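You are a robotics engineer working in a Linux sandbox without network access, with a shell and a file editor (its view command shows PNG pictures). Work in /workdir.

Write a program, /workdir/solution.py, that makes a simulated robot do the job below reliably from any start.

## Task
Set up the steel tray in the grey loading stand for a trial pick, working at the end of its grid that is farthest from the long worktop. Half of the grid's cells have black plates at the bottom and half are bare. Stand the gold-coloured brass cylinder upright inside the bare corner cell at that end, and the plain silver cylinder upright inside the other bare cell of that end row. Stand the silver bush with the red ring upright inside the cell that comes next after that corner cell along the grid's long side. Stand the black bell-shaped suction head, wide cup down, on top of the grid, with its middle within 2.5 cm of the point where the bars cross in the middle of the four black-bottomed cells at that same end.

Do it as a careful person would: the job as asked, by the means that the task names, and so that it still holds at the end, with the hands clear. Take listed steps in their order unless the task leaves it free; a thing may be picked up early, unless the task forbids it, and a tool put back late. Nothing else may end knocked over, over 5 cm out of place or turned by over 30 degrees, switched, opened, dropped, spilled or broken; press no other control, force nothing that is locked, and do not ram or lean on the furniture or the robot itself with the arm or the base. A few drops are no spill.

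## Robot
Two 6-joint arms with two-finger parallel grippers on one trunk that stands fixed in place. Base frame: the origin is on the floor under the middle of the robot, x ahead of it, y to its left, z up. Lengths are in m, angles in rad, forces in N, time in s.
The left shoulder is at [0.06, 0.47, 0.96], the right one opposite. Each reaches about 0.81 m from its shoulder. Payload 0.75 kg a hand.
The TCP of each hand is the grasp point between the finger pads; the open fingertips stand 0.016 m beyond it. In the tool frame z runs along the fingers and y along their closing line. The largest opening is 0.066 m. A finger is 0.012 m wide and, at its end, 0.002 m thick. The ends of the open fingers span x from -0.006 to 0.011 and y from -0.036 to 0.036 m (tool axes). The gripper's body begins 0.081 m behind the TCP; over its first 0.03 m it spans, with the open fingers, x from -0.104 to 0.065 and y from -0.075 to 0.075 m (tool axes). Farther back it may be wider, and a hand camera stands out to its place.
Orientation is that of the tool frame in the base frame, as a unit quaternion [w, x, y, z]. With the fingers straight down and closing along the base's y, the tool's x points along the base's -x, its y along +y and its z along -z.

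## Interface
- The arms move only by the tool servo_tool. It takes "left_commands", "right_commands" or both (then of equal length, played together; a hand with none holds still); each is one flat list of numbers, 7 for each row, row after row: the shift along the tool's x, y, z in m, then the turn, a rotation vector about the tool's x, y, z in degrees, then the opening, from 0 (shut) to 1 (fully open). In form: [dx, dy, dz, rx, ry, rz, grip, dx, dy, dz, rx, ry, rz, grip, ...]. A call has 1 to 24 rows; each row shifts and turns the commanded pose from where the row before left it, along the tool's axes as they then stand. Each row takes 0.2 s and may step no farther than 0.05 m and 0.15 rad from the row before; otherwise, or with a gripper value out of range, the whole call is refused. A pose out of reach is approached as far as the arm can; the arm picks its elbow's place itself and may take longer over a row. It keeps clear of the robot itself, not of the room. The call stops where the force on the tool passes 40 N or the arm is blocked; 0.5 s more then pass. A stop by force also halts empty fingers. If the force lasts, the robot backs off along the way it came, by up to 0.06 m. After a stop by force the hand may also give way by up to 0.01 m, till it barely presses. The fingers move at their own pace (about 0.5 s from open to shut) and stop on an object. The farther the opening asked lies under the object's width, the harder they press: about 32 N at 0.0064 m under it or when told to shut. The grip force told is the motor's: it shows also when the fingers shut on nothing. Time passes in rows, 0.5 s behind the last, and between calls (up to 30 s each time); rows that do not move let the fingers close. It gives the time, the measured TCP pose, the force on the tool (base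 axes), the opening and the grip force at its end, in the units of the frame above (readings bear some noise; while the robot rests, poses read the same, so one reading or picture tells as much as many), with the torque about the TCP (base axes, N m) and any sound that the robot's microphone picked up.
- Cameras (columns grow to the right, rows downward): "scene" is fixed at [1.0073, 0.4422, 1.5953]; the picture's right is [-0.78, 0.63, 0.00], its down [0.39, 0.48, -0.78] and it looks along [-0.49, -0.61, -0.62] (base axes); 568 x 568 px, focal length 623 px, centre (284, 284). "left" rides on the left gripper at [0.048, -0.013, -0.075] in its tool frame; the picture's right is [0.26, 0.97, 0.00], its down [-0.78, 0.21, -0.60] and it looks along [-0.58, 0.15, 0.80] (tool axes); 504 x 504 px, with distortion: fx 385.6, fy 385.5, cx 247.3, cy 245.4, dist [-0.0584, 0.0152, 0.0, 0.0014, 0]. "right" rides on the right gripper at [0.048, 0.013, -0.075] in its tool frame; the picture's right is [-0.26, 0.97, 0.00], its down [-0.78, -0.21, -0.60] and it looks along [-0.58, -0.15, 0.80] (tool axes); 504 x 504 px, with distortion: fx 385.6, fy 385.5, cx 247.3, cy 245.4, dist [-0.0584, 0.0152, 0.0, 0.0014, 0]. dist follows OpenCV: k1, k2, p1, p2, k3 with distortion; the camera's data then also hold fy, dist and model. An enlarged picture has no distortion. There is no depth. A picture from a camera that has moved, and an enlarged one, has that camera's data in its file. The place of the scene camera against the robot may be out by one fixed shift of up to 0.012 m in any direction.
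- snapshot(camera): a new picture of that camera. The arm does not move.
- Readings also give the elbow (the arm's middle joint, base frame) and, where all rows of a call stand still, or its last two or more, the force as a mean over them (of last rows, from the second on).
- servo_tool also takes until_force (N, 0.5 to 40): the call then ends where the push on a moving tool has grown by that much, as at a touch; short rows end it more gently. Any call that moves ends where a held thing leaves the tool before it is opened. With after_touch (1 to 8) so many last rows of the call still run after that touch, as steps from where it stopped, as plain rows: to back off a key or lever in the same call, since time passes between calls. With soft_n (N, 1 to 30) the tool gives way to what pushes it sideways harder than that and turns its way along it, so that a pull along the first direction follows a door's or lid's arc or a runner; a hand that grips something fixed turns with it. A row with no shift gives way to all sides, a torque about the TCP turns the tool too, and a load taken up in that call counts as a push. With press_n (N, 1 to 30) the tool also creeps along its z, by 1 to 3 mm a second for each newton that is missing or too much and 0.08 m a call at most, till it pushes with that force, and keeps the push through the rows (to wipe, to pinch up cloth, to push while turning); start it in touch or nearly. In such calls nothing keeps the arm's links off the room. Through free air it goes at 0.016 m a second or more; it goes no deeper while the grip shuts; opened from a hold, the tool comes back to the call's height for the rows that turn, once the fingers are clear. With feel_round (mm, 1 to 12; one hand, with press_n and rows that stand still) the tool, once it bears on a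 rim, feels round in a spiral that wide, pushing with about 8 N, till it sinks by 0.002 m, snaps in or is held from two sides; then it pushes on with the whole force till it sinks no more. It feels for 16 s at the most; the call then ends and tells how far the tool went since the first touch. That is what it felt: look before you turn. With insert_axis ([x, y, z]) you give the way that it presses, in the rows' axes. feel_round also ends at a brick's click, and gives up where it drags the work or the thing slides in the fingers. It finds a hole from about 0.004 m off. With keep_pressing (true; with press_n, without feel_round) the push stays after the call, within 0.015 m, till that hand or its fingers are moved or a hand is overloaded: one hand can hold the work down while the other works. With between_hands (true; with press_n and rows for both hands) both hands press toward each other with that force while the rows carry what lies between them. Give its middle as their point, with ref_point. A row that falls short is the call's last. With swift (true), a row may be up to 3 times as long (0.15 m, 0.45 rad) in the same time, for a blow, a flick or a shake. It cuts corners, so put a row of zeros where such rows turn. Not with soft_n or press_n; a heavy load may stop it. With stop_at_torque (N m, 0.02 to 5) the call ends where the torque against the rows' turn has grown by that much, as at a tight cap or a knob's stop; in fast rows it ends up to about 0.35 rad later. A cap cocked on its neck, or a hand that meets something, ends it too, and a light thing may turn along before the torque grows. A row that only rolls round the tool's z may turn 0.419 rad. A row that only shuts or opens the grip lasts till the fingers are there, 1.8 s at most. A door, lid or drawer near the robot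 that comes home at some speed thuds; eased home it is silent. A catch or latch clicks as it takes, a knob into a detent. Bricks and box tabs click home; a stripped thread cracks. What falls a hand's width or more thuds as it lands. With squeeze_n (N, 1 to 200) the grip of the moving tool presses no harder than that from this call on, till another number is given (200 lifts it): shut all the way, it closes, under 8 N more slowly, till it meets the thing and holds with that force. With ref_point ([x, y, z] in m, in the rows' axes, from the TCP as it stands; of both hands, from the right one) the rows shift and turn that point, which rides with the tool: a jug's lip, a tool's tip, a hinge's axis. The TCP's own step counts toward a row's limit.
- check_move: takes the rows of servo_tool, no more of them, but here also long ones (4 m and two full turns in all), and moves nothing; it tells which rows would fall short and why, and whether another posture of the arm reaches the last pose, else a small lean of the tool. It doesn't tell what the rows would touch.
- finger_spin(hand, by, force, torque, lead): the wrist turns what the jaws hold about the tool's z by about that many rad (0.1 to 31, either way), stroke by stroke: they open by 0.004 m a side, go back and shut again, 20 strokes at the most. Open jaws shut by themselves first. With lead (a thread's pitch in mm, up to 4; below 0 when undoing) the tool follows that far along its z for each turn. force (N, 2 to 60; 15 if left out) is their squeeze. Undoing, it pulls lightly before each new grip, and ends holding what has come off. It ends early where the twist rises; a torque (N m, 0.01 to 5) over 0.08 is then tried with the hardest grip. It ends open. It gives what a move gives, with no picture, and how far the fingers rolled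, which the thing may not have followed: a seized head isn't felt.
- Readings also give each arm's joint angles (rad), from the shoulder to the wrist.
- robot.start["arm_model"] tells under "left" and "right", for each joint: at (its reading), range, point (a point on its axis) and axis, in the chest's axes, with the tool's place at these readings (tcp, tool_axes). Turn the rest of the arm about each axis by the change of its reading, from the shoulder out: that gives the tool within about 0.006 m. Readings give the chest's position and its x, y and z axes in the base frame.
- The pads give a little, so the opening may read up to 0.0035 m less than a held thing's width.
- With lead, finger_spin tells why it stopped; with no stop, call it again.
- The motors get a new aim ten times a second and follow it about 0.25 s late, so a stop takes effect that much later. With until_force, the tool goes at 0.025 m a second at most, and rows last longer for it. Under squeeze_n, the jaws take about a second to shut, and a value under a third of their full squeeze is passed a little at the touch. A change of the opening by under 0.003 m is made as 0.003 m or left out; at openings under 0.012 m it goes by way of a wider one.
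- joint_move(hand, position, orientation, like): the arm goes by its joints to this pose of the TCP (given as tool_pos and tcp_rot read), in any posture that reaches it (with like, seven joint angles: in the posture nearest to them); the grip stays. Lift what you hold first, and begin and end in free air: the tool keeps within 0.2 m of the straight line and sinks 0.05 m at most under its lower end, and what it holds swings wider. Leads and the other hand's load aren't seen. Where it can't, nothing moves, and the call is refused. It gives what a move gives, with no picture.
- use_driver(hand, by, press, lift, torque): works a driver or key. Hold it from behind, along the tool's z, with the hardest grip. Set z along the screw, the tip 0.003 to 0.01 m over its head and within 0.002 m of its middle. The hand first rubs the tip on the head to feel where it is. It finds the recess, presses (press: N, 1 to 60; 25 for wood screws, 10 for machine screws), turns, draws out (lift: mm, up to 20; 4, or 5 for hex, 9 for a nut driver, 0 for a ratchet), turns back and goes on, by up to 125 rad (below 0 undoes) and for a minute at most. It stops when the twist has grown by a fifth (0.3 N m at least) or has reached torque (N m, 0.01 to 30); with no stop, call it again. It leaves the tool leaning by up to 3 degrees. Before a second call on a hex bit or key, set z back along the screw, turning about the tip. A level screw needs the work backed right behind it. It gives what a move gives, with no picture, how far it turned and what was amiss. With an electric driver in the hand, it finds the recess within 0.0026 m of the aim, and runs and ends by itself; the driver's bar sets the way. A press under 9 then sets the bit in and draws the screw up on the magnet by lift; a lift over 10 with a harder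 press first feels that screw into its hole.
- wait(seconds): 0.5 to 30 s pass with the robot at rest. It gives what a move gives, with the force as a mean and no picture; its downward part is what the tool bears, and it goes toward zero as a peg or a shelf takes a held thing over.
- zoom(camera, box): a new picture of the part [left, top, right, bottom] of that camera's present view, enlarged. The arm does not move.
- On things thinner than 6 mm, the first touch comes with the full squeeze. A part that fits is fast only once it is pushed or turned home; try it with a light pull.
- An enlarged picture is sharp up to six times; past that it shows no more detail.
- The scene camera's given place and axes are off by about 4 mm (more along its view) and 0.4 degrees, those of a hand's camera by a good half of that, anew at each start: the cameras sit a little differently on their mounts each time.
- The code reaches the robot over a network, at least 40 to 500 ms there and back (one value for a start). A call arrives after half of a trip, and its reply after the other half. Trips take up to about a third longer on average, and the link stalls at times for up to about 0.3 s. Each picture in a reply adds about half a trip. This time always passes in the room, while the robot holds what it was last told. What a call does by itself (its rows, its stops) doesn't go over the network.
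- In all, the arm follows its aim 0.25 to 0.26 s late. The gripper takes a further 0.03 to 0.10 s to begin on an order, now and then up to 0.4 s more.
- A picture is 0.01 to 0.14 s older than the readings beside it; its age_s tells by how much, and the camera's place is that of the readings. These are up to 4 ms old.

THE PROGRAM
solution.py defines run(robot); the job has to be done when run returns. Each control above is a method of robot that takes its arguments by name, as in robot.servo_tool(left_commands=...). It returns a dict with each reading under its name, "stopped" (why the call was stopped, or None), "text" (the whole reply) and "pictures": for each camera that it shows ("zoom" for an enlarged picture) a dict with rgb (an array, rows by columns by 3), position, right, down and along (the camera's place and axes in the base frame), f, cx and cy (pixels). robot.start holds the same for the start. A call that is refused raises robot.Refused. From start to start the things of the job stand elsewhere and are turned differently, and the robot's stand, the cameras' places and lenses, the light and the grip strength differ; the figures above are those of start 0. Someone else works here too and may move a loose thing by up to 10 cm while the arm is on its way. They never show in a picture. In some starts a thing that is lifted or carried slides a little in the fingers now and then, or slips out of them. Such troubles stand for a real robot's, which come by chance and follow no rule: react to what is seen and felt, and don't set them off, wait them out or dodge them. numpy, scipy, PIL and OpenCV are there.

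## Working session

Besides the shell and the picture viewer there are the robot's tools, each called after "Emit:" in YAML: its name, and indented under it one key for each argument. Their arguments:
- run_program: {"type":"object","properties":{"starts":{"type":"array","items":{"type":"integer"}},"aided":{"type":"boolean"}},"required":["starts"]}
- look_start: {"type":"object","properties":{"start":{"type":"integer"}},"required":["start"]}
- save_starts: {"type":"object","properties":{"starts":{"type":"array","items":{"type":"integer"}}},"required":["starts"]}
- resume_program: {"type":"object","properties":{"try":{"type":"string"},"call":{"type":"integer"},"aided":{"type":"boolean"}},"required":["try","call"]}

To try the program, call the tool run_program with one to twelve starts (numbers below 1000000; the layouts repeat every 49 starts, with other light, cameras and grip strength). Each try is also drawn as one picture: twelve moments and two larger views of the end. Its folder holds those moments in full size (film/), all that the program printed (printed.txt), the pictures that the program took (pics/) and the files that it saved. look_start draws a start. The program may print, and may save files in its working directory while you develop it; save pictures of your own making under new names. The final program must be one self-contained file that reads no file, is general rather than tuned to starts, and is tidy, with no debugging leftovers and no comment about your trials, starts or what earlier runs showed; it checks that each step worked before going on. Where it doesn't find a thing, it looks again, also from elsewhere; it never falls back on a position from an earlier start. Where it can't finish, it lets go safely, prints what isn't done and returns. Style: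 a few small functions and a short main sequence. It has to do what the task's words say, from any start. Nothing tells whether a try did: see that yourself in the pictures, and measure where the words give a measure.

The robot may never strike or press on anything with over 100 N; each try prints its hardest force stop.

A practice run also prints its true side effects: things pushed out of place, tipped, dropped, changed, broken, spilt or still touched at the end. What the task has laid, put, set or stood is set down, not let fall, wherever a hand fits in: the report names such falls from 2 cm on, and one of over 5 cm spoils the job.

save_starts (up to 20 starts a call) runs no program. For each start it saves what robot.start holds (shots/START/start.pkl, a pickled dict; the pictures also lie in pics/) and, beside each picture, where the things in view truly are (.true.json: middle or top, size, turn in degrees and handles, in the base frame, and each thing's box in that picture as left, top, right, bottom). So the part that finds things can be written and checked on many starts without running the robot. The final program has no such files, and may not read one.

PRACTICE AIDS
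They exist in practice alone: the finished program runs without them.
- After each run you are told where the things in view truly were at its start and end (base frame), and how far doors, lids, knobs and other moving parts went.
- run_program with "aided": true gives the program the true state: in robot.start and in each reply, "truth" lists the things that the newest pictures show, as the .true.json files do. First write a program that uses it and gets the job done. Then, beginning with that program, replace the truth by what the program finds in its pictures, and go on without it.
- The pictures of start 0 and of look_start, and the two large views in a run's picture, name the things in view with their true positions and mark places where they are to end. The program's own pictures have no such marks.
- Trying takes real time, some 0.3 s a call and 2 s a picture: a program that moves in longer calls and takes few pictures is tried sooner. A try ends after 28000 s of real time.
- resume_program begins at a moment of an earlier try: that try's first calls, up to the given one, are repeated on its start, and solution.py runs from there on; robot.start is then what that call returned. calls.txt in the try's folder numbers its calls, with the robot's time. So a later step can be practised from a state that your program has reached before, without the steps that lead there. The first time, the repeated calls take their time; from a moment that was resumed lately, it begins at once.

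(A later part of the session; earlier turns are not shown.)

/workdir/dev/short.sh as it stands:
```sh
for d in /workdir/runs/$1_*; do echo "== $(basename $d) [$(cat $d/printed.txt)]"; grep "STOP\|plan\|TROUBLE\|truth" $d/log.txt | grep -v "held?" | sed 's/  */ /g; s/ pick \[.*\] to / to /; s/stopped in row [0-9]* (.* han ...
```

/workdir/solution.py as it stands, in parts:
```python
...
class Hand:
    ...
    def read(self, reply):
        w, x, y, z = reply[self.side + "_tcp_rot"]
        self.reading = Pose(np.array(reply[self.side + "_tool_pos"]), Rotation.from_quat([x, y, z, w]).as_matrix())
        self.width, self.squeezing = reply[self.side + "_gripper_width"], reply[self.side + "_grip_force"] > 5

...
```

```bash
cd /workdir; sh dev/short.sh 071 | cut -c1-190 | head -70
```

```text
== 071_start22 []
#162 truth suction h [0.404, 0.258, 0.89] 0
#163 TROUBLE it slides in the fingers
#193 truth suction h [0.567, 0.133, 0.87] 0
#231 truth suction h [0.567, 0.136, 0.875] 0
#233 TROUBLE it slides in the fingers
== 071_start37 [Not done: the suction head is not in its place]
#28 truth brass bla [0.323, -0.233, 0.89] 0
#29 TROUBLE it slides in the fingers
#191 truth suction h [0.61, 0.052, 0.847] 141
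#220 plan 4.434 0.008 258 to [0.441 0.184 0.888] [0.5 0.87 0. ] 
#263 TROUBLE  the force on the tool passed its limit at 40 N (th
#290 TROUBLE the hand's camera did not find the grid
#298 truth steel cel [0.691, -0.013, 0.844] 4
#328 TROUBLE the fingers cannot get at it
#348 TROUBLE the hand's camera did not find the grid
#366 TROUBLE the fingers cannot get at it
== 071_start5 []
#29 TROUBLE  the held thing left the tool; the commanded pose is
#56 truth brass bla [0.404, -0.224, 0.891] 0
#58 TROUBLE it slides in the fingers
#194 TROUBLE  the held thing left the tool; the commanded pose i
#221 plan 6.582 0.008 134 to [ 0.5 -0.201 0.877] [ 0.5 -0.87 0. 
#278 plan 3.422 0.0515 50 to [ 0.605 -0.055 0.795]
#340 truth suction h [0.63, 0.286, 0.888] 89
#368 plan 5.01 0.008 114 to [0.504 0.285 0.888] [0.34 0.94 0. ] 
#407 plan 2.854 0.049 44 to [0.571 0.109 0.84 ]
#467 plan 5.045 0.054 26 to [0.571 0.109 0.84 ]
```

View /workdir/runs/071_start37/film.png

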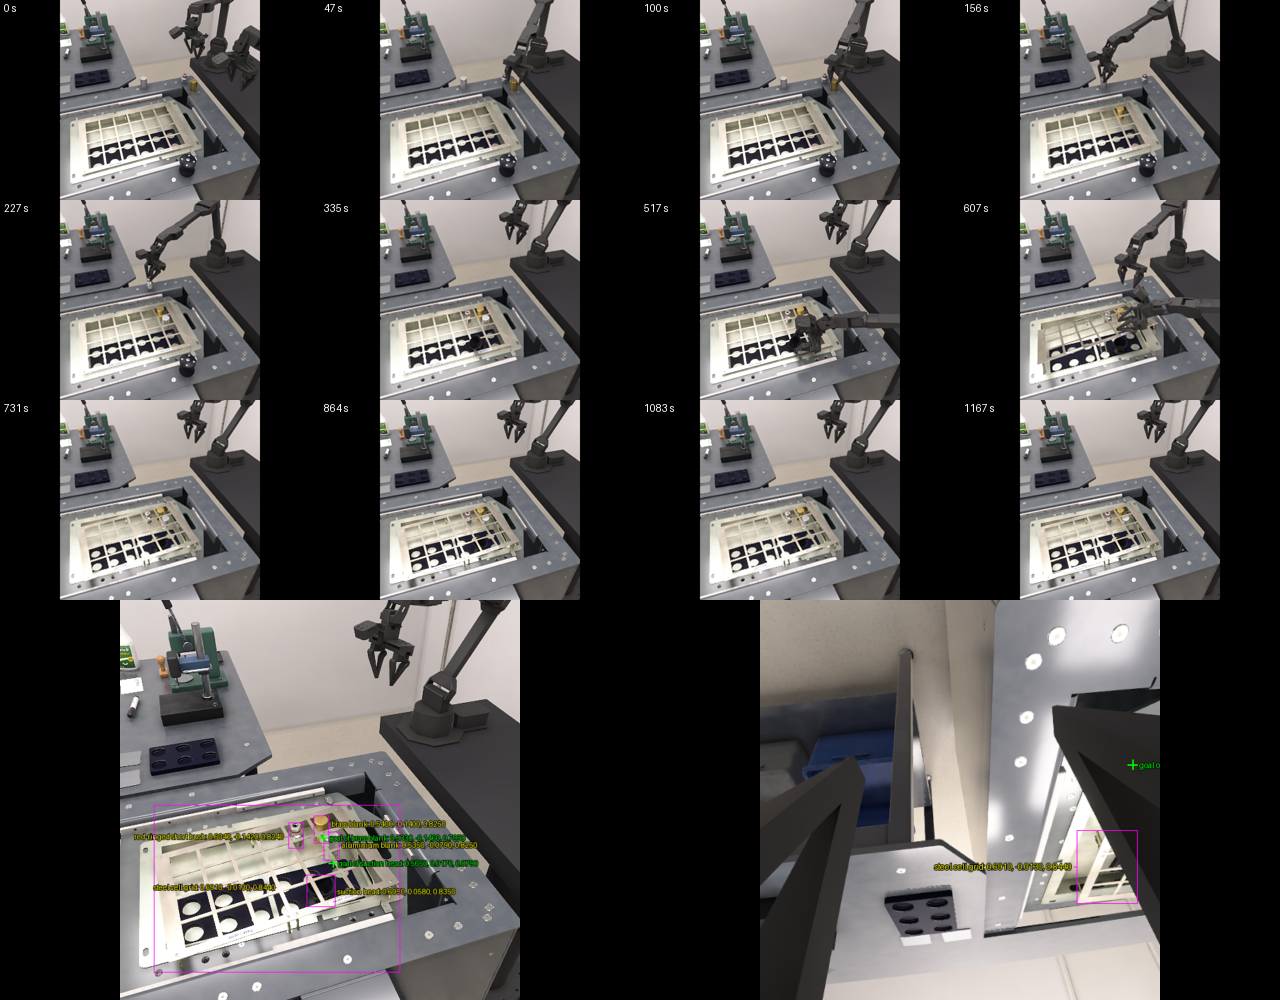

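```bash
cd /workdir; awk '/^#2(1[5-9]|[2-9][0-9]) /' runs/071_start37/printed.txt | grep -v recognise | cut -c1-170 | head -90
```

```text
(no output)
```

```bash
cd /workdir; ls runs/071_start37; cat dev/short.sh; cat dev/sh.sh; head -5 runs/071_start37/log.txt 2>/dev/null
```

```text
calls.txt
film
film.png
log.pkl
log.txt
pics
printed.txt
solution.py
for d in /workdir/runs/$1_*; do echo "== $(basename $d) [$(cat $d/printed.txt)]"; grep "STOP\|plan\|TROUBLE\|truth" $d/log.txt | grep -v "held?" | sed 's/  */ /g; s/ pick \[.*\] to / to /; s/stopped in row [0-9]* (.* hand)://' | awk '/truth/{l=$0; next} {if(l&&/TROUBLE/){print l}; l=""; print}' | sed 's/^ *[0-9.]* //; s/ \[ *-\?0\. .*//' | grep -v "STOP\|injected\|plan [01]\.[0-9]* " | cut -c1-64 | uniq -f1 -c | sed 's/^ *1 //; s/^ *//' | head -24; done
grep -v "recognise\|change\| first \|centre\|fingers\|touch\|lean\|sight\|held\|inhand\| miss \|carry\| down \[.*\] 0.0[0-9]* -\?0" /workdir/runs/$1/log.txt | sed 's/  */ /g' | awk '/truth/{k=$4; l[k]=$0; p=1; next} {if(p){for(k in l) print l[k]; delete l; p=0}; print}' | sed 's/^ *[0-9.]* //; s/suction head//; s/ pick \[.*\] to / to /' | cut -c1-75
   4.4 #5 scene grid [ 0.697 -0.059  0.844] 0.6262
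   4.4 #8 recognise brass cylinder [ 0.322 -0.249  0.89 ] [-0.01 -0.02  1.  ] 0.7772 1
   4.4 #9 recognise silver cylinder [ 0.568 -0.354  0.89 ] [0.01 0.01 1.  ] 0.7663 1
   4.4 #10 recognise red-ringed bush [ 0.342 -0.325  0.89 ] [0.01 0.01 1.  ] 0.4147 1
   4.4 #11 recognise suction head [0.549 0.198 0.89 ] [0.02 0.02 1.  ] 0.4955 1
```

```bash
cd /workdir; grep -E " #2(1[5-9]|[2-9][0-9]) " runs/071_start37/log.txt | grep -v "recognise\| first " | sed 's/  */ /g' | cut -c1-150 | head -90
```

```text
 465.3 #216 fingers [-0. 0.1 0.1] 0.531
 465.3 #216 grid [ -1.4 -11.2 -3.6] [ 0.4 -0.6 -1.7] 0.6445 669
 473.7 #220 grid [-0.7 -2.3 -1.4] [-0.5 -0.3 -0.2] 0.594 601
 473.7 #220 resting [0. 0. 0.]
 473.7 #220 plan 4.434 0.008 258 pick [ 0.64 -0.33 -0.7 ] [-0.74 -0.03 -0.67] to [0.441 0.184 0.888] [0.5 0.87 0. ] [ 0.1 0.18 -0.98]
 507.2 #223 sight suction head [-2.5 -5.2 -0.9] [-0.1 -2.2 0.3] 0.456
 510.1 #225 sight suction head [-2.1 -0. 0.5] [-0.7 2. 0.3] 0.3993
 513.7 #227 miss [-0.5 -0.1 0.1]
 515.2 #229 sight suction head [ 1.9 -0.8 -1.3] [ 0.5 3.7 -0.9] 0.507
 515.2 #229 held [-0.2 -0.1 3.1] 0.0551
 515.2 #231 grid height [0.6 3.1 4.6] 0.002073
 515.2 #232 inhand [ 1.3 0.2 -0.3] [-0.4 -1. 0.4] 0.5041
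 515.2 #232 lean [ 4.9 -37.5 0.1]
 522.8 #232 truth suction h [0.617, 0.051, 0.849] 164
 524.4 #233 truth suction h [0.6, 0.059, 0.841] 165
 524.4 #233 truth steel cel [0.698, -0.05, 0.817] 0
 524.4 #234 centre [ 2. -1.7 -11.3]
 525.4 #234 truth suction h [0.597, 0.06, 0.84] 166
 525.4 #234 truth steel cel [0.696, -0.048, 0.817] 0
 525.4 #235 centre [ -1.8 -0.6 -12.1]
 526.4 #236 centre [ -2.3 -0.3 -12. ]
 527.4 #237 centre [ -2.6 -0.1 -12.1]
 528.4 #238 centre [ -2.5 0.1 -12. ]
 529.4 #239 centre [ -2.1 0.1 -11.7]
 530.4 #240 centre [ -1.9 -0.1 -11.5]
 531.4 #241 centre [ -0.9 0.2 -11.5]
 532.4 #242 centre [ -0.2 -0. -11.5]
 533.4 #243 centre [ -0. -0.1 -11.5]
 534.4 #244 centre [ 0.1 -0.1 -11.6]
 535.4 #245 centre [ 0.1 0.1 -11.6]
 535.4 #246 inhand [ 0.6 0.1 -5.8] [-3. -9.7 -0.3] 0.4813
 535.4 #246 grid [-0.1 -2.6 2.3] [0.3 3.9 0.6] 0.8029 308
 535.4 #246 lean [ -7.9 -17.3 0.1]
 540.2 #246 truth red-ringe [0.604, -0.146, 0.824] 0
 540.2 #246 truth brass bla [0.54, -0.147, 0.825] 0
 540.2 #246 truth suction h [0.613, 0.059, 0.899] 179
 540.2 #246 truth steel cel [0.704, -0.05, 0.854] 9
 541.4 #247 truth suction h [0.615, 0.066, 0.903] 177
 541.4 #247 truth steel cel [0.708, -0.042, 0.861] 11
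 541.4 #248 centre [10.5 4.8 23.3]
 542.6 #248 truth brass bla [0.54, -0.144, 0.825] 0
 542.6 #248 truth suction h [0.611, 0.07, 0.904] 177
 542.6 #248 truth steel cel [0.706, -0.038, 0.863] 11
 542.6 #249 centre [ 6.5 8.2 25. ]
 543.8 #249 truth suction h [0.609, 0.071, 0.904] 177
 543.8 #249 truth steel cel [0.706, -0.035, 0.863] 11
 543.8 #250 centre [ 4.9 9.2 24.8]
 545.0 #250 truth suction h [0.606, 0.064, 0.905] 177
 545.0 #250 truth steel cel [0.704, -0.04, 0.865] 11
 545.0 #251 centre [ 1.7 2.8 25.8]
 546.0 #251 truth suction h [0.602, 0.058, 0.905] 177
 546.0 #251 truth steel cel [0.7, -0.048, 0.866] 12
 546.0 #252 centre [-2. -3.6 25.8]
 547.0 #252 truth suction h [0.602, 0.059, 0.875] 176
 547.0 #252 truth steel cel [0.699, -0.049, 0.839] 5
 547.0 #253 centre [-4.3 -1.9 -3.9]
 548.0 #253 truth suction h [0.602, 0.059, 0.873] 176
 548.0 #253 truth steel cel [0.698, -0.05, 0.837] 4
 548.0 #254 centre [-4.3 -2.3 -6. ]
 549.0 #254 truth suction h [0.603, 0.059, 0.87] 177
 549.0 #254 truth steel cel [0.698, -0.05, 0.833] 4
 549.0 #255 centre [-2.5 -1.9 -9. ]
 550.0 #255 truth suction h [0.605, 0.06, 0.869] 177
 550.0 #255 truth steel cel [0.699, -0.05, 0.831] 3
 550.0 #256 centre [ -1.3 -1.5 -10.6]
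 551.0 #257 centre [ -1. -1.5 -11. ]
 552.0 #257 truth suction h [0.605, 0.059, 0.866] 177
 552.0 #257 truth steel cel [0.699, -0.05, 0.828] 2
 552.0 #258 centre [ -0.8 -1.5 -13.1]
 553.0 #258 truth steel cel [0.699, -0.049, 0.826] 2
 553.0 #259 centre [ -1.2 -1.2 -14.2]
 553.0 #259 truth aluminium [0.535, -0.079, 0.825] 0
 553.0 #260 grid height [1.7 1.2 6.8] 0.005501
 555.5 #260 truth suction h [0.605, 0.059, 0.867] 177
 555.5 #260 truth steel cel [0.7, -0.049, 0.829] 3
 557.7 #262 truth suction h [0.605, 0.059, 0.862] 177
 557.7 #262 truth steel cel [0.699, -0.049, 0.822] 1
 557.7 #262 STOP stopped in row 2 (left hand): the force on the tool passed its limit at 40 N (the readings are from after the stop); the commanded po
 557.7 #263 SHORT []
 557.7 #263 TROUBLE stopped in row 2 (left hand): the force on the tool passed its limit at 40 N (the readings are from after the stop); the commanded
 560.1 #266 touch [0.59 0.04 0.888] 0.0039
 560.9 #267 touch [0.59 0.04 0.888] 0.0079
 562.7 #268 truth suction h [0.605, 0.058, 0.835] 180
 562.7 #268 truth steel cel [0.699, -0.048, 0.817] 0
 565.6 #269 truth brass bla [0.54, -0.142, 0.825] 0
 565.6 #269 truth steel cel [0.699, -0.037, 0.865] 20
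 567.8 #271 STOP stopped in row 3 (left hand): the force on the tool passed its limit at 40 N (the readings are from after the stop); the commanded po
 567.8 #272 SHORT []
 571.3 #274 STOP stopped in row 3 (left hand): the force on the tool passed its limit at 40 N (the readings are from after the stop); the commanded po
 571.3 #275 SHORT []
```

```bash
cd /workdir; cat dev/final.py; python dev/final.py; grep -n "LOG\|truth\|open(" solution.py; wc -l solution.py; python -m pyflakes solution.py 2>/dev/null; python -c "import ast;ast.parse(open('solution.py').read())"; cp solution.py dev/final_v12.py; diff dev/final_v10.py solution.py | head -220
```

```text
import re
lines=[l for l in open('/workdir/dev/prog.py') if not l.lstrip().startswith('LOG(')]
out=[]
for i,l in enumerate(lines):
    if l.rstrip().endswith(' as trouble:') and not any('trouble' in m for m in lines[i+1:i+3]): l=l.replace(' as trouble:',':')
    out.append(l)
s=''.join(out); assert 'LOG' not in s
compile(s,'solution.py','exec')
open('/workdir/solution.py','w').write(s)
for i,l in enumerate(out,1):
    if len(l.rstrip('\n'))>120: print(i,len(l),l)
print(len(out),'lines')
1156 lines
1156 solution.py
30,31c30,31
< # The gripper, in the tool's frame: the middle of the pads, a finger's outline, the body as boxes (with a margin), and
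< # the side from which it comes to a part so that its camera sees that part.
---
> # The gripper, in the tool's frame: the middle of the pads and a point near their tips, a finger's outline, the body as
> # boxes (with a margin), and the side from which it comes to a part so that its camera sees that part.
33c33
< PAD = np.array([0.0045, 0.0, 0.005])
---
> PAD, TIP = np.array([0.0045, 0.0, 0.005]), np.array([0.0045, 0.0, 0.011])
40c40,41
< ARM_LENGTH, STRETCH, WRIST_TO_TCP, EASY_TILT = 0.606, 0.56, 0.2, np.radians(22)
---
> # It keeps within SHORT_STRETCH while it carries, and for picking and placing too once it has been stopped by force.
> ARM_LENGTH, STRETCH, SHORT_STRETCH, WRIST_TO_TCP, EASY_TILT = 0.606, 0.56, 0.53, 0.2, np.radians(22)
591c592
<         top = 4 * level(before.axis) + UP + 0.4 * unit(level(self.goal(part).p - before.p))
---
>         top = 4 * level(before.axis) + UP + 0.4 * unit(level(pose(MIDDLE) - before(MIDDLE)))
593a595,601
>     def resting(self, part, eye):
>         """The part's pose; but if it lies and seems a little sunk into the stand, it is that much nearer to the eye."""
>         pose = self.poses[part]
>         sunk = -self.stand.gap(pose(np.outer(np.linspace(0, 0.03, 7), UP)) - UP * part.profile[0][0])
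>         ray = eye - pose(MIDDLE)
>         return Pose(pose.p + sunk * ray / ray[2], pose.R) if abs(pose.axis[2]) < 0.3 and 0 < sunk < 0.011 else pose
> 
599a608,611
>     def down_in_a_cell(self, pose):
>         middle = self.grid.inverse()(pose(MIDDLE))
>         return (np.abs(middle[:2]) < [3, 2] * PITCH).all() and middle[2] < 0.002 + 0.01 * abs(pose.axis[2])
> 
611c623
<         self.robot, self.side, self.opening = robot, side, FULL_OPENING
---
>         self.robot, self.side, self.opening, self.stretch = robot, side, FULL_OPENING, STRETCH
675a688
>             self.stretch = SHORT_STRETCH if "force" in reply["stopped"] else self.stretch
832a846
>     scene.poses[part] = scene.resting(part, view.camera.p)
845,847c859,861
< # A grip: the height on the part at which the pads lie, the fingers' opening before it, and the angles between the
< # fingers and the part's downward direction that it allows. A plan takes a part from `start` to `target` in one grip.
< Grip = namedtuple("Grip", "height width opening angles cost")
---
> # A grip: which point of the pads lies at which height on the part, the fingers' opening before it, and the angles that
> # it allows between the fingers and the part's downward direction. A plan takes a part to `target` in one grip.
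> Grip = namedtuple("Grip", "pad height width opening angles cost")
851c865
< def grips(part):
---
> def grips(part, pad):
854,856c868,870
<     yield Grip(part.grip, top, min(top + 0.02, FULL_OPENING), from_above, 0.0)
<     yield Grip(part.grip + 0.005, top, top + 0.009, from_above, 0.6)
<     yield Grip(0.008, foot, foot + 0.01, from_below, 0.0)
---
>     yield Grip(pad, part.grip, top, min(top + 0.02, FULL_OPENING), from_above, 0.0)
>     yield Grip(pad, part.grip + 0.005, top, top + 0.009, from_above, 0.6)
>     yield Grip(pad, 0.008, foot, foot + 0.01, from_below, 0.0)
858c872
<         yield Grip(0.054, top, top + 0.008, from_below, 0.8)
---
>         yield Grip(pad, 0.054, top, top + 0.008, from_below, 0.8)
867,868c881,882
<     p = middle + (grip.height - MIDDLE[2]) * axis - R @ PAD
<     cost = np.max([hand.effort(p + d, R) for d in (0, UP * 0.035, 0.06 * R @ BACK + UP * 0.02)], 0)
---
>     p = middle + (grip.height - MIDDLE[2]) * axis - R @ grip.pad
>     cost = np.max([hand.effort(p + d, R, hand.stretch) for d in (0, UP * 0.035, 0.06 * R @ BACK + UP * 0.02)], 0)
881c895
< def best_plan(hand, terrain, part, pose, feet, lying, limit):
---
> def best_plan(hand, terrain, part, pose, pad, feet, lying, slack):
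884c898
<     for grip in grips(part):
---
>     for grip in grips(part, pad):
890c904,905
<             total = taking + putting + IMPOSSIBLE * (putting > limit) + grip.cost + 2 * np.linalg.norm(middle - pose.p)
---
>             awkward = putting > putting.min() + slack
>             total = taking + putting + IMPOSSIBLE * awkward + grip.cost + 2 * np.linalg.norm(middle - pose.p)
904,905c919,921
<     for feet, lying, limit in (([scene.goal(part).p], False, 1.2), (rim, False, 6), (rim, True, 6))[hand is not owner:]:
<         plan = best_plan(hand, terrain, part, pose, feet, lying, limit)
---
>     aims = (([scene.goal(part).p], False, 1), (rim, False, 6), (rim, True, 6))[hand is not owner:]
>     for pad, aim in itertools.product((PAD, TIP), aims):
>         plan = best_plan(hand, terrain, part, pose, pad, *aim)
936,938c952,954
<     pose, R, hold = plan.start, plan.pick_axes, UP * plan.grip.height
<     hand.move(pose(hold) + R @ (0.07 * BACK - PAD) + UP * 0.06, R, plan.grip.opening)
<     hand.move(pose(hold) + R @ (0.045 * BACK - PAD), R, step=0.02)
---
>     pose, R, pad, hold = plan.start, plan.pick_axes, plan.grip.pad, UP * plan.grip.height
>     hand.move(pose(hold) + R @ (0.07 * BACK - pad) + UP * 0.06, R, plan.grip.opening)
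>     hand.move(pose(hold) + R @ (0.045 * BACK - pad), R, step=0.02)
942c958
<         hand.shift(pose(hold) + R @ (0.022 * BACK - PAD) - hand.pose.p, R=R, step=0.015)
---
>         hand.shift(pose(hold) + R @ (0.022 * BACK - pad) - hand.pose.p, R=R, step=0.015)
947c963
<         miss = pose(hold) - hand.pose(PAD)
---
>         miss = pose(hold) - hand.pose(pad)
954c970
<     if np.linalg.norm(held(hold) - PAD) > 0.008:
---
>     if np.linalg.norm(held(hold) - pad) > 0.008:
994c1010
<     turns = [hand.pose.R, *[hand.posture(place + UP * (RIM_Z + 0.075), tilt, STRETCH - 0.03) for place in route[1:-1]],
---
>     turns = [hand.pose.R, *[hand.posture(place + UP * (RIM_Z + 0.075), tilt, SHORT_STRETCH) for place in route[1:-1]],
1024c1040
<     if axis @ target.axis < np.cos(0.05):
---
>     if axis @ target.axis < np.cos(0.05 if part.profile == BELL else 0.08):
1031d1046
<     start = hand.pose.p[2]
1044c1059
<         hand.rise(start)
---
>         hand.rise(hand.pose.p[2] + 0.02)
1056,1057c1071,1072
<     """Carries the part to its target and sets it down; after a hitch it starts anew, if the part is still held."""
<     for tries_left in (2, 1, 0):
---
>     """Carries the part to its target and sets it down; after a hitch it goes on, if the part is still held."""
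>     for tries_left in (3, 2, 1, 0):
1059c1074,1076
<             carry(hand, scene, part, held, plan)
---
>             pose = hand.pose @ held
>             if pose.axis @ plan.target.axis < 0.98 or np.linalg.norm(level(pose.p - plan.target.p)) > 0.016:
>                 carry(hand, scene, part, held, plan)
1080c1097
<     if hand.pose(held(MIDDLE))[2] < GRID_Z + 0.002 + 0.01 * abs(plan.start.axis[2]):
---
>     if scene.down_in_a_cell(hand.pose @ held):
1104c1121,1124
<     """Checks all parts and moves the first that is not in its place, over and over. Gives those that are done."""
---
>     """Checks all parts and moves the first that is not in its place, over and over. Gives those that are done.
> 
>     A part that got into its place by a mishap is set there anew, unless it has been gone for three times already.
>     """
1109c1129
<             done = {part for part in done.intersection(seen) if scene.in_place(part)}
---
>             done = {part for part in seen if scene.in_place(part) and (part in done or tries[part] >= 3)}
```

Emit:
run_program:
  starts: [205,206,207,208,209,210,211,212,213,214,215,216]

```text
start 205: the program ran to its end; ended at 306 s after 194 calls; force stops 0; side effects: none; picture: runs/072_start205/film.png
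truly, at the start (base frame, m): red-ringed short bush middle [0.498, -0.243, 0.889], turned 151.0 degrees; second outer open grid cell top [0.649, -0.098, 0.795], turned 90.0 degrees; aluminium blank middle [0.662, -0.299, 0.89], turned -143.0 degrees; first inner open grid cell top [0.582, -0.033, 0.795], turned 90.0 degrees; brass blank middle [0.433, -0.295, 0.89], turned -117.0 degrees; suction head middle [0.562, 0.258, 0.89], turned -148.0 degrees; steel cell grid middle [0.748, -0.001, 0.817], turned 90.0 degrees; vent button middle [0.562, 0.258, 0.922], slid to -0.0 (shut 0.0, open 0.003)
truly, at the end (base frame, m): red-ringed short bush middle [0.651, -0.096, 0.824], turned 143.0 degrees; aluminium blank middle [0.582, -0.031, 0.825], turned -123.0 degrees; brass blank middle [0.585, -0.097, 0.825], turned -116.0 degrees; suction head middle [0.618, 0.066, 0.87], turned -158.0 degrees; steel cell grid middle [0.748, -0.001, 0.817], turned 90.0 degrees
truly, parts that move: vent button slides from 0 (shut) to 3 (open) mm: -0 at the start, -0 to -0 on the way, -0 at the end; sliding carrier plate slides from 0 (shut) to 240 (open) mm: 0 at the start, 0 to 0 on the way, 0 at the end

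start 206: the program ran to its end; ended at 302 s after 203 calls; force stops 0; side effects: none; picture: runs/072_start206/film.png
truly, at the start (base frame, m): red-ringed short bush middle [0.482, -0.276, 0.889], turned -43.0 degrees; second outer open grid cell top [0.599, -0.098, 0.795], turned 90.0 degrees; aluminium blank middle [0.658, -0.293, 0.89], turned -1.0 degrees; brass blank middle [0.304, -0.28, 0.89], turned -105.0 degrees; first outer open grid cell top [0.532, -0.098, 0.795], turned 90.0 degrees; suction head middle [0.468, 0.256, 0.89], turned 160.0 degrees; steel cell grid middle [0.698, -0.001, 0.817], turned 90.0 degrees; vent button middle [0.468, 0.256, 0.922], slid to -0.0 (shut 0.0, open 0.003); black nest plate middle [0.599, 0.064, 0.8], turned 90.0 degrees
truly, at the end (base frame, m): red-ringed short bush middle [0.603, -0.095, 0.824], turned -33.0 degrees; second outer open grid cell top [0.599, -0.098, 0.795], turned 90.0 degrees; aluminium blank middle [0.535, -0.03, 0.825], turned 18.0 degrees; brass blank middle [0.534, -0.097, 0.825], turned -105.0 degrees; first outer open grid cell top [0.532, -0.098, 0.795], turned 90.0 degrees; suction head middle [0.569, 0.061, 0.87], turned 151.0 degrees; steel cell grid middle [0.698, -0.001, 0.817], turned 90.0 degrees
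truly, parts that move: vent button slides from 0 (shut) to 3 (open) mm: -0 at the start, -0 to -0 on the way, -0 at the end; sliding carrier plate slides from 0 (shut) to 240 (open) mm: 0 at the start, 0 to 0 on the way, 0 at the end

start 207: the program ran to its end; ended at 287 s after 185 calls; force stops 0; side effects: none; picture: runs/072_start207/film.png
truly, at the start (base frame, m): red-ringed short bush middle [0.418, -0.277, 0.889], turned 88.0 degrees; second outer open grid cell top [0.599, -0.098, 0.795], turned 90.0 degrees; aluminium blank middle [0.508, -0.297, 0.89], turned -150.0 degrees; first inner open grid cell top [0.532, -0.033, 0.795], turned 90.0 degrees; brass blank middle [0.343, -0.162, 0.89], turned 62.0 degrees; suction head middle [0.47, 0.286, 0.89], turned -110.0 degrees; steel cell grid middle [0.698, -0.001, 0.817], turned 90.0 degrees; vent button middle [0.47, 0.286, 0.922], slid to -0.0 (shut 0.0, open 0.003); black nest plate middle [0.599, 0.064, 0.8], turned 90.0 degrees
truly, at the end (base frame, m): red-ringed short bush middle [0.604, -0.098, 0.824], turned 90.0 degrees; second outer open grid cell top [0.599, -0.098, 0.795], turned 90.0 degrees; aluminium blank middle [0.536, -0.033, 0.825], turned -130.0 degrees; first inner open grid cell top [0.532, -0.033, 0.795], turned 90.0 degrees; brass blank middle [0.535, -0.098, 0.825], turned 52.0 degrees; suction head middle [0.568, 0.06, 0.87], turned -130.0 degrees; steel cell grid middle [0.697, -0.002, 0.817], turned 90.0 degrees
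truly, parts that move: vent button slides from 0 (shut) to 3 (open) mm: -0 at the start, -0 to -0 on the way, -0 at the end; sliding carrier plate slides from 0 (shut) to 240 (open) mm: 0 at the start, 0 to 0 on the way, 0 at the end

start 208: the program ran to its end; ended at 292 s after 194 calls; force stops 0; side effects: none; picture: runs/072_start208/film.png
truly, at the start (base frame, m): red-ringed short bush middle [0.486, -0.249, 0.889], turned 91.0 degrees; aluminium blank middle [0.658, -0.262, 0.89], turned 102.0 degrees; brass blank middle [0.39, -0.284, 0.89], turned 57.0 degrees; first outer open grid cell top [0.532, -0.098, 0.795], turned 90.0 degrees; suction head middle [0.479, 0.284, 0.89], turned -166.0 degrees; steel cell grid middle [0.698, -0.002, 0.817], turned 90.0 degrees; vent button middle [0.479, 0.284, 0.922], slid to -0.0 (shut 0.0, open 0.003); black nest plate middle [0.599, 0.063, 0.8], turned 90.0 degrees
truly, at the end (base frame, m): red-ringed short bush middle [0.603, -0.1, 0.824], turned 102.0 degrees; second outer open grid cell top [0.599, -0.098, 0.795], turned 90.0 degrees; aluminium blank middle [0.536, -0.035, 0.825], turned 121.0 degrees; brass blank middle [0.534, -0.099, 0.825], turned 67.0 degrees; suction head middle [0.569, 0.058, 0.87], turned -178.0 degrees; steel cell grid middle [0.696, -0.004, 0.817], turned 90.0 degrees
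truly, parts that move: vent button slides from 0 (shut) to 3 (open) mm: -0 at the start, -0 to -0 on the way, -0 at the end; sliding carrier plate slides from 0 (shut) to 240 (open) mm: 0 at the start, 0 to 0 on the way, 0 at the end

start 209: the program ran to its end; ended at 317 s after 189 calls; force stops 0; side effects: none; picture: runs/072_start209/film.png
truly, at the start (base frame, m): red-ringed short bush middle [0.503, -0.273, 0.889], turned 20.0 degrees; second outer open grid cell top [0.599, -0.098, 0.795], turned 90.0 degrees; aluminium blank middle [0.642, -0.282, 0.89], turned -95.0 degrees; first inner open grid cell top [0.532, -0.033, 0.795], turned 90.0 degrees; brass blank middle [0.345, -0.273, 0.89], turned 54.0 degrees; first outer open grid cell top [0.532, -0.098, 0.795], turned 90.0 degrees; suction head middle [0.419, 0.274, 0.89], turned 111.0 degrees; steel cell grid middle [0.698, -0.001, 0.817], turned 90.0 degrees; vent button middle [0.419, 0.274, 0.922], slid to -0.0 (shut 0.0, open 0.003); black nest plate middle [0.599, 0.064, 0.8], turned 90.0 degrees
truly, at the end (base frame, m): red-ringed short bush middle [0.603, -0.097, 0.824], turned 30.0 degrees; second outer open grid cell top [0.599, -0.098, 0.795], turned 90.0 degrees; aluminium blank middle [0.536, -0.03, 0.825], turned -75.0 degrees; brass blank middle [0.534, -0.097, 0.825], turned 65.0 degrees; first outer open grid cell top [0.532, -0.098, 0.795], turned 90.0 degrees; suction head middle [0.57, 0.061, 0.87], turned 99.0 degrees; steel cell grid middle [0.698, -0.001, 0.817], turned 90.0 degrees
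truly, parts that move: vent button slides from 0 (shut) to 3 (open) mm: -0 at the start, -0 to -0 on the way, -0 at the end; sliding carrier plate slides from 0 (shut) to 240 (open) mm: 0 at the start, 0 to 0 on the way, 0 at the end

start 210: the program ran to its end; ended at 385 s after 211 calls; force stops 0; side effects: none; picture: runs/072_start210/film.png
truly, at the start (base frame, m): red-ringed short bush middle [0.576, -0.281, 0.889], turned 120.0 degrees; second outer open grid cell top [0.599, -0.098, 0.795], turned 90.0 degrees; aluminium blank middle [0.66, -0.276, 0.89], turned -56.0 degrees; brass blank middle [0.307, -0.275, 0.89], turned -155.0 degrees; suction head middle [0.542, 0.253, 0.89], turned 111.0 degrees; steel cell grid middle [0.698, -0.002, 0.817], turned 90.0 degrees; vent button middle [0.542, 0.253, 0.922], slid to -0.0 (shut 0.0, open 0.003); black nest plate middle [0.599, 0.063, 0.8], turned 90.0 degrees
truly, at the end (base frame, m): red-ringed short bush middle [0.605, -0.097, 0.824], turned 140.0 degrees; second outer open grid cell top [0.599, -0.098, 0.795], turned 90.0 degrees; aluminium blank middle [0.536, -0.034, 0.825], turned -31.0 degrees; brass blank middle [0.542, -0.099, 0.825], turned -155.0 degrees; suction head middle [0.572, 0.06, 0.87], turned 92.0 degrees; steel cell grid middle [0.699, -0.002, 0.817], turned 90.0 degrees
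truly, parts that move: vent button slides from 0 (shut) to 3 (open) mm: -0 at the start, -0 to -0 on the way, -0 at the end; sliding carrier plate slides from 0 (shut) to 240 (open) mm: 0 at the start, 0 to 0 on the way, 0 at the end

start 211: the program ran to its end; ended at 302 s after 196 calls; force stops 0; side effects: none; picture: runs/072_start211/film.png
truly, at the start (base frame, m): red-ringed short bush middle [0.412, -0.344, 0.889], turned 24.0 degrees; second outer open grid cell top [0.599, -0.148, 0.795], turned 90.0 degrees; aluminium blank middle [0.673, -0.342, 0.89], turned -39.0 degrees; brass blank middle [0.351, -0.311, 0.89], turned -3.0 degrees; first outer open grid cell top [0.532, -0.148, 0.795], turned 90.0 degrees; suction head middle [0.526, 0.215, 0.89], turned -24.0 degrees; steel cell grid middle [0.698, -0.052, 0.817], turned 90.0 degrees; vent button middle [0.526, 0.215, 0.922], slid to -0.0 (shut 0.0, open 0.003); black nest plate middle [0.599, 0.013, 0.8], turned 90.0 degrees
truly, at the end (base frame, m): red-ringed short bush middle [0.6, -0.147, 0.824], turned 33.0 degrees; second outer open grid cell top [0.599, -0.148, 0.795], turned 90.0 degrees; aluminium blank middle [0.533, -0.081, 0.825], turned -7.0 degrees; brass blank middle [0.532, -0.148, 0.825], turned 8.0 degrees; suction head middle [0.569, 0.012, 0.87], turned -33.0 degrees; steel cell grid middle [0.697, -0.052, 0.817], turned 90.0 degrees
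truly, parts that move: vent button slides from 0 (shut) to 3 (open) mm: -0 at the start, -0 to -0 on the way, -0 at the end; sliding carrier plate slides from 0 (shut) to 240 (open) mm: 0 at the start, 0 to 0 on the way, 0 at the end

start 212: the program ran to its end; ended at 344 s after 208 calls; force stops 0; side effects: none; picture: runs/072_start212/film.png
truly, at the start (base frame, m): red-ringed short bush middle [0.387, -0.252, 0.889], turned -169.0 degrees; second outer open grid cell top [0.599, -0.098, 0.795], turned 90.0 degrees; aluminium blank middle [0.522, -0.278, 0.89], turned 84.0 degrees; first inner open grid cell top [0.532, -0.033, 0.795], turned 90.0 degrees; brass blank middle [0.304, -0.278, 0.89], turned -112.0 degrees; first outer open grid cell top [0.532, -0.098, 0.795], turned 90.0 degrees; suction head middle [0.517, 0.277, 0.89], turned -9.0 degrees; steel cell grid middle [0.698, -0.001, 0.817], turned 90.0 degrees; vent button middle [0.517, 0.277, 0.922], slid to -0.0 (shut 0.0, open 0.003); black nest plate middle [0.599, 0.064, 0.8], turned 90.0 degrees
truly, at the end (base frame, m): red-ringed short bush middle [0.601, -0.096, 0.824], turned -169.0 degrees; second outer open grid cell top [0.599, -0.098, 0.795], turned 90.0 degrees; aluminium blank middle [0.534, -0.031, 0.825], turned 104.0 degrees; first inner open grid cell top [0.532, -0.033, 0.795], turned 90.0 degrees; brass blank middle [0.532, -0.096, 0.825], turned -112.0 degrees; first outer open grid cell top [0.532, -0.098, 0.795], turned 90.0 degrees; suction head middle [0.569, 0.062, 0.87], turned -28.0 degrees; steel cell grid middle [0.698, -0.001, 0.817], turned 90.0 degrees
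truly, parts that move: vent button slides from 0 (shut) to 3 (open) mm: -0 at the start, -0 to -0 on the way, -0 at the end; sliding carrier plate slides from 0 (shut) to 240 (open) mm: 0 at the start, 0 to 0 on the way, 0 at the end

start 213: the program ran to its end; ended at 460 s after 283 calls; force stops 0; side effects: none; picture: runs/072_start213/film.png
truly, at the start (base frame, m): red-ringed short bush middle [0.506, -0.275, 0.889], turned 92.0 degrees; second outer open grid cell top [0.649, -0.098, 0.795], turned 90.0 degrees; aluminium blank middle [0.559, -0.24, 0.89], turned 72.0 degrees; brass blank middle [0.405, -0.274, 0.89], turned -134.0 degrees; suction head middle [0.537, 0.284, 0.89], turned 65.0 degrees; steel cell grid middle [0.748, -0.002, 0.817], turned 90.0 degrees; vent button middle [0.537, 0.284, 0.922], slid to -0.0 (shut 0.0, open 0.003)
truly, at the end (base frame, m): red-ringed short bush middle [0.65, -0.094, 0.824], turned 92.0 degrees; second outer open grid cell top [0.649, -0.098, 0.795], turned 90.0 degrees; aluminium blank middle [0.582, -0.03, 0.825], turned 89.0 degrees; brass blank middle [0.584, -0.095, 0.825], turned -160.0 degrees; suction head middle [0.618, 0.064, 0.87], turned 57.0 degrees; steel cell grid middle [0.748, -0.001, 0.817], turned 90.0 degrees
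truly, parts that move: vent button slides from 0 (shut) to 3 (open) mm: -0 at the start, -0 to -0 on the way, -0 at the end; sliding carrier plate slides from 0 (shut) to 240 (open) mm: 0 at the start, 0 to 0 on the way, 0 at the end

start 214: the program ran to its end; ended at 337 s after 192 calls; force stops 0; side effects: none; picture: runs/072_start214/film.png
truly, at the start (base frame, m): red-ringed short bush middle [0.497, -0.249, 0.889], turned -172.0 degrees; second outer open grid cell top [0.599, -0.048, 0.795], turned 90.0 degrees; aluminium blank middle [0.557, -0.206, 0.89], turned -135.0 degrees; brass blank middle [0.39, -0.225, 0.89], turned 46.0 degrees; suction head middle [0.531, 0.305, 0.89], turned 88.0 degrees; steel cell grid middle [0.698, 0.048, 0.817], turned 90.0 degrees; vent button middle [0.531, 0.305, 0.922], slid to -0.0 (shut 0.0, open 0.003); black nest plate middle [0.599, 0.113, 0.8], turned 90.0 degrees
truly, at the end (base frame, m): red-ringed short bush middle [0.6, -0.048, 0.824], turned -165.0 degrees; second outer open grid cell top [0.599, -0.048, 0.795], turned 90.0 degrees; aluminium blank middle [0.535, 0.016, 0.825], turned -115.0 degrees; first inner open grid cell top [0.532, 0.017, 0.795], turned 90.0 degrees; brass blank middle [0.532, -0.047, 0.825], turned 46.0 degrees; suction head middle [0.568, 0.112, 0.87], turned 68.0 degrees; steel cell grid middle [0.697, 0.048, 0.817], turned 90.0 degrees
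truly, parts that move: vent button slides from 0 (shut) to 3 (open) mm: -0 at the start, -0 to -0 on the way, -0 at the end; sliding carrier plate slides from 0 (shut) to 240 (open) mm: 0 at the start, 0 to 0 on the way, 0 at the end

start 215: the program ran to its end; ended at 476 s after 255 calls; force stops 0; side effects: none; picture: runs/072_start215/film.png
truly, at the start (base frame, m): red-ringed short bush middle [0.506, -0.284, 0.889], turned 79.0 degrees; second outer open grid cell top [0.599, -0.098, 0.795], turned 90.0 degrees; aluminium blank middle [0.708, -0.277, 0.89], turned -11.0 degrees; first inner open grid cell top [0.532, -0.033, 0.795], turned 90.0 degrees; brass blank middle [0.431, -0.252, 0.89], turned 67.0 degrees; first outer open grid cell top [0.532, -0.098, 0.795], turned 90.0 degrees; suction head middle [0.489, 0.281, 0.89], turned 139.0 degrees; steel cell grid middle [0.698, -0.002, 0.817], turned 90.0 degrees; vent button middle [0.489, 0.281, 0.922], slid to -0.0 (shut 0.0, open 0.003); black nest plate middle [0.599, 0.063, 0.8], turned 90.0 degrees
truly, at the end (base frame, m): red-ringed short bush middle [0.604, -0.098, 0.824], turned 90.0 degrees; second outer open grid cell top [0.599, -0.098, 0.795], turned 90.0 degrees; aluminium blank middle [0.535, -0.033, 0.825], turned -13.0 degrees; first inner open grid cell top [0.532, -0.033, 0.795], turned 90.0 degrees; brass blank middle [0.535, -0.099, 0.825], turned 77.0 degrees; first outer open grid cell top [0.532, -0.098, 0.795], turned 90.0 degrees; suction head middle [0.571, 0.06, 0.87], turned 119.0 degrees; steel cell grid middle [0.698, -0.002, 0.817], turned 90.0 degrees
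truly, parts that move: vent button slides from 0 (shut) to 3 (open) mm: -0 at the start, -0 to -0 on the way, -0 at the end; sliding carrier plate slides from 0 (shut) to 240 (open) mm: 0 at the start, 0 to 0 on the way, 0 at the end

start 216: the program ran to its end; ended at 819 s after 415 calls; force stops 0; side effects: blank tipped; picture: runs/072_start216/film.png
truly, at the start (base frame, m): red-ringed short bush middle [0.5, -0.285, 0.889], turned 5.0 degrees; second outer open grid cell top [0.599, -0.098, 0.795], turned 90.0 degrees; aluminium blank middle [0.617, -0.263, 0.89], turned 77.0 degrees; brass blank middle [0.369, -0.285, 0.89], turned -143.0 degrees; suction head middle [0.482, 0.253, 0.89], turned 164.0 degrees; steel cell grid middle [0.698, -0.001, 0.817], turned 90.0 degrees; vent button middle [0.482, 0.253, 0.922], slid to -0.0 (shut 0.0, open 0.003); black nest plate middle [0.599, 0.064, 0.8], turned 90.0 degrees
truly, at the end (base frame, m): red-ringed short bush middle [0.602, -0.094, 0.824], turned 18.0 degrees; second outer open grid cell top [0.599, -0.098, 0.795], turned 90.0 degrees; aluminium blank middle [0.531, -0.032, 0.825], turned 176.0 degrees; brass blank middle [0.532, -0.097, 0.825], turned -132.0 degrees; suction head middle [0.57, 0.061, 0.87], turned 153.0 degrees; steel cell grid middle [0.698, -0.001, 0.817], turned 90.0 degrees
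truly, parts that move: vent button slides from 0 (shut) to 3 (open) mm: -0 at the start, -0 to -0 on the way, -0 at the end; sliding carrier plate slides from 0 (shut) to 240 (open) mm: 0 at the start, 0 to 0.1 on the way, 0.1 at the end
```

```bash
cd /workdir; for d in runs/072_*; do echo "$(basename $d) [$(cat $d/printed.txt)] $(ls $d/pics | grep png | sed 's/.png//; s/^[0-9]*_//' | cut -c1 | tr -d '\n')"; done; ls runs/072_start216/pics | grep png | tr '\n' ' '
```

```text
072_start205 [] lrsszsszzzzzrrrrszzzrrszzzzrrrszzzrrszzzzrrrszrrszzzzllllsllszzzz
072_start206 [] lrsszsszzzzzrrrrszzzrrszzzzrrrszzzzzzrrszzzzrrrszrrszzzzllllsllszzzz
072_start207 [] lrsszsszzzzrrrrszzzrrszzzzrrrszzrrszzzzrrrszrrszzzzllllsllszzzz
072_start208 [] lrsszsszzzzzrrrrszzzrrszzzzrrrszzrrszzzzrrrszrrszzzzllllsllszzzz
072_start209 [] lrsszsszzzzzrrrrszzzrrszzzzrrrszzrrszzzzrrrszrrszzzzllllsllszzrzz
072_start210 [] lrsszsszzzzzzzrrrrszzzrrszzzzrszzzzzzzzrrrrszzrrszzzzrrrszrrszzzzllllsllszzzz
072_start211 [] lrsszsszzzzzzzrrrrszzzrrszzzzrrrszzrrszzzzrrrszrrszzzzllllsllszzzz
072_start212 [] lrsszsszzzzzzzrrrrszzzrrszzzzrrrszzrrszzzzrrszzzzzrrrrszrrszzzzllllsllszzzz
072_start213 [] lrsszsszzzzzzzrrrrszzzzzzzrszzzzrrrrszzzrszzzzzrrszzzzzrrrrszzzzzzzrrszzzzrrrszzzzzzrrszzzzrrrszrrszzzzllllsllszzzz
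072_start214 [] lrsszsszzzzrrrrszzzrrszzzzrrrszzzrrszzzzrrrszrrszzzzllllsllszzzz
072_start215 [] lrsszsszzzzrrrrszzzrrszzzzrrrszzzzzrrrrszzzzzzrrszzzzrrrszzrrszzzzrrrszrrszzzzllllsllszzzz
072_start216 [] lrsszsszzzzzrrrrszzzrszzzzzrrrrszzzrrszzzzrrrszzzzzzrszzzzzzzzzzzzrzrrrrszzrszzzzzzzzzzrzrrrrrszzzrszzzzzzzzzzzzzrzrrrrszzrrszzzzrrrszzrrszzzzrrrszrrszzzzllllsllszzzz
000_left.png 000_right.png 000_scene.png 003_scene.png 004_zoom.png 006_scene.png 007_scene.png 008_zoom.png 009_zoom.png 011_zoom.png 012_zoom.png 014_zoom.png 018_right.png 022_right.png 024_right.png 030_right.png 031_scene.png 032_zoom.png 033_zoom.png 034_zoom.png 037_right.png 048_scene.png 049_zoom.png 050_zoom.png 051_zoom.png 053_zoom.png 054_zoom.png 058_right.png 062_right.png 064_right.png 070_right.png 071_scene.png 072_zoom.png 073_zoom.png 074_zoom.png 077_right.png 090_right.png 108_scene.png 109_zoom.png 110_zoom.png 111_zoom.png 112_zoom.png 116_right.png 118_right.png 126_right.png 127_scene.png 128_zoom.png 129_zoom.png 130_zoom.png 131_zoom.png 132_zoom.png 133_zoom.png 136_right.png 147_scene.png 148_zoom.png 149_zoom.png 150_zoom.png 151_zoom.png 152_zoom.png 153_zoom.png 154_zoom.png 156_zoom.png 158_zoom.png 159_zoom.png 161_zoom.png 162_zoom.png 166_right.png 167_zoom.png 170_right.png 174_right.png 176_right.png 181_right.png 182_scene.png 183_zoom.png 184_zoom.png 187_right.png 198_scene.png 199_zoom.png 200_zoom.png 201_zoom.png 202_zoom.png 203_zoom.png 204_zoom.png 205_zoom.png 206_zoom.png 208_zoom.png 209_zoom.png 212_right.png 213_zoom.png 217_right.png 221_right.png 223_right.png 225_right.png 234_right.png 235_scene.png 236_zoom.png 237_zoom.png 238_zoom.png 240_right.png 250_scene.png 251_zoom.png 252_zoom.png 253_zoom.png 254_zoom.png 255_zoom.png 256_zoom.png 257_zoom.png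 258_zoom.png 259_zoom.png 261_zoom.png 262_zoom.png 263_zoom.png 265_zoom.png 268_right.png 269_zoom.png 272_right.png 276_right.png 278_right.png 282_right.png 283_scene.png 284_zoom.png 285_zoom.png 288_right.png 296_right.png 312_scene.png 313_zoom.png 314_zoom.png 315_zoom.png 316_zoom.png 319_right.png 321_right.png 326_right.png 327_scene.png 328_zoom.png 329_zoom.png 331_right.png 344_right.png 361_scene.png 362_zoom.png 363_zoom.png 364_zoom.png 365_zoom.png 368_right.png 370_right.png 378_right.png 379_scene.png 380_zoom.png 383_right.png 389_right.png 406_scene.png 407_zoom.png 408_zoom.png 409_zoom.png 410_zoom.png 413_left.png 416_left.png 418_left.png 421_left.png 422_scene.png 425_left.png 432_left.png 447_scene.png 448_zoom.png 449_zoom.png 450_zoom.png 451_zoom.png 
```

View /workdir/runs/072_start216/film.png

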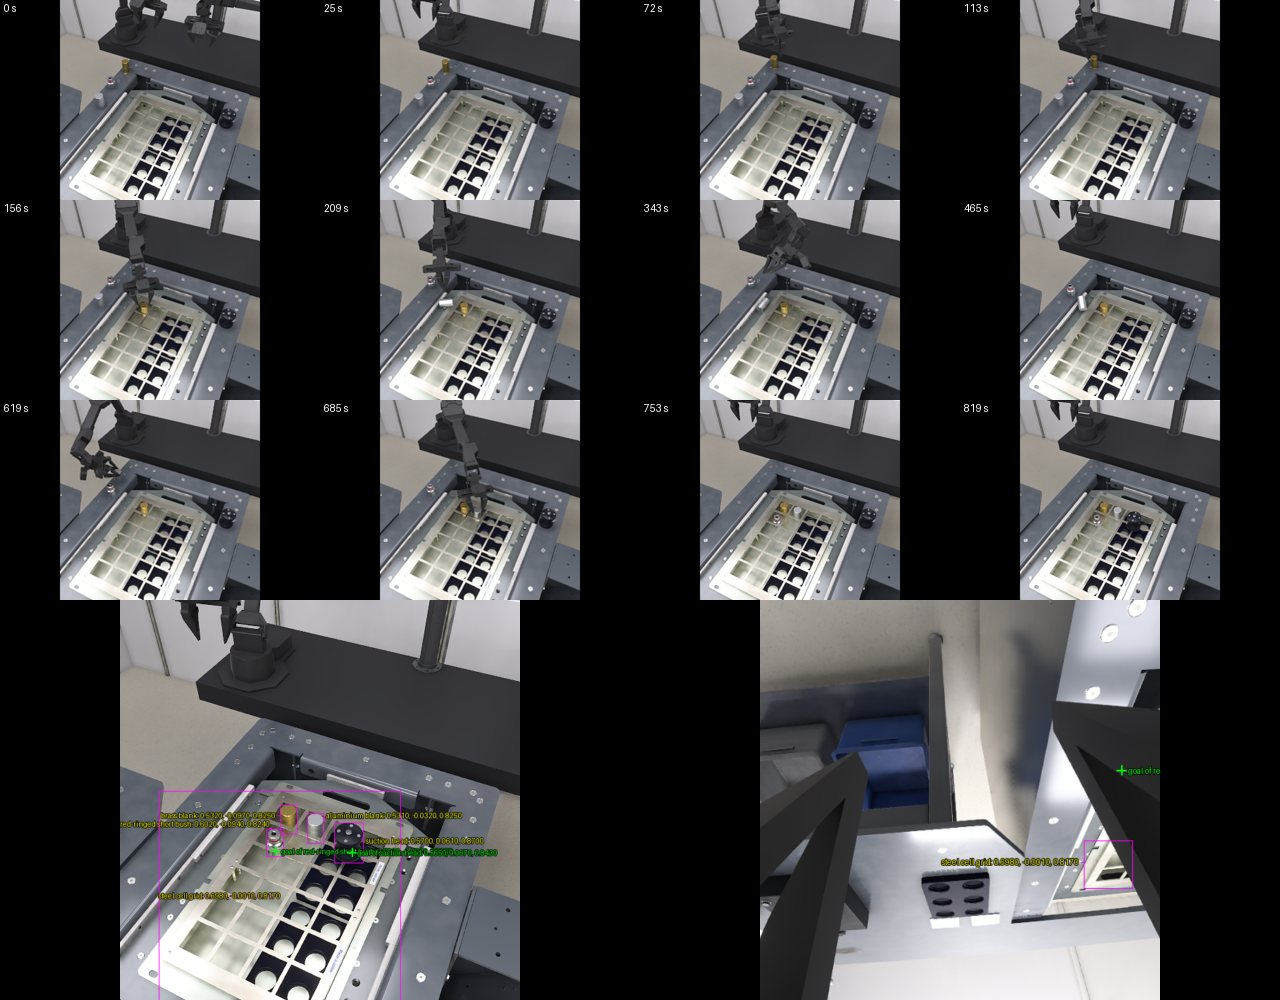

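```bash
cd /workdir; sed -n '1,3p' runs/072_start216/calls.txt | cut -c1-200; grep -n -i "stop\|left the" runs/072_start216/calls.txt | cut -c1-220 | head; python dev/mont.py 072_start216 126_right 136_right 147_scene 166_right 176_right 181_right 187_right 198_scene 212_right 225_right 234_right 240_right 250_scene 268_right 282_right 296_right; cat dev/mont.py
```

```text
1 2.7 s servo_tool
2 4.7 s servo_tool
3 4.9 s snapshot
import sys
from PIL import Image, ImageDraw
run=sys.argv[1]; names=sys.argv[2:]
S=380; n=len(names); cols=4; rows=(n+cols-1)//cols
o=Image.new('RGB',(S*cols,S*rows))
for i,nm in enumerate(names):
    m=Image.open(f'/workdir/runs/{run}/pics/{nm}.png').convert('RGB').resize((S,S))
    ImageDraw.Draw(m).text((4,4),nm,fill=(255,0,255))
    o.paste(m,(S*(i%cols),S*(i//cols)))
o.save('/workdir/view/a.png')
```

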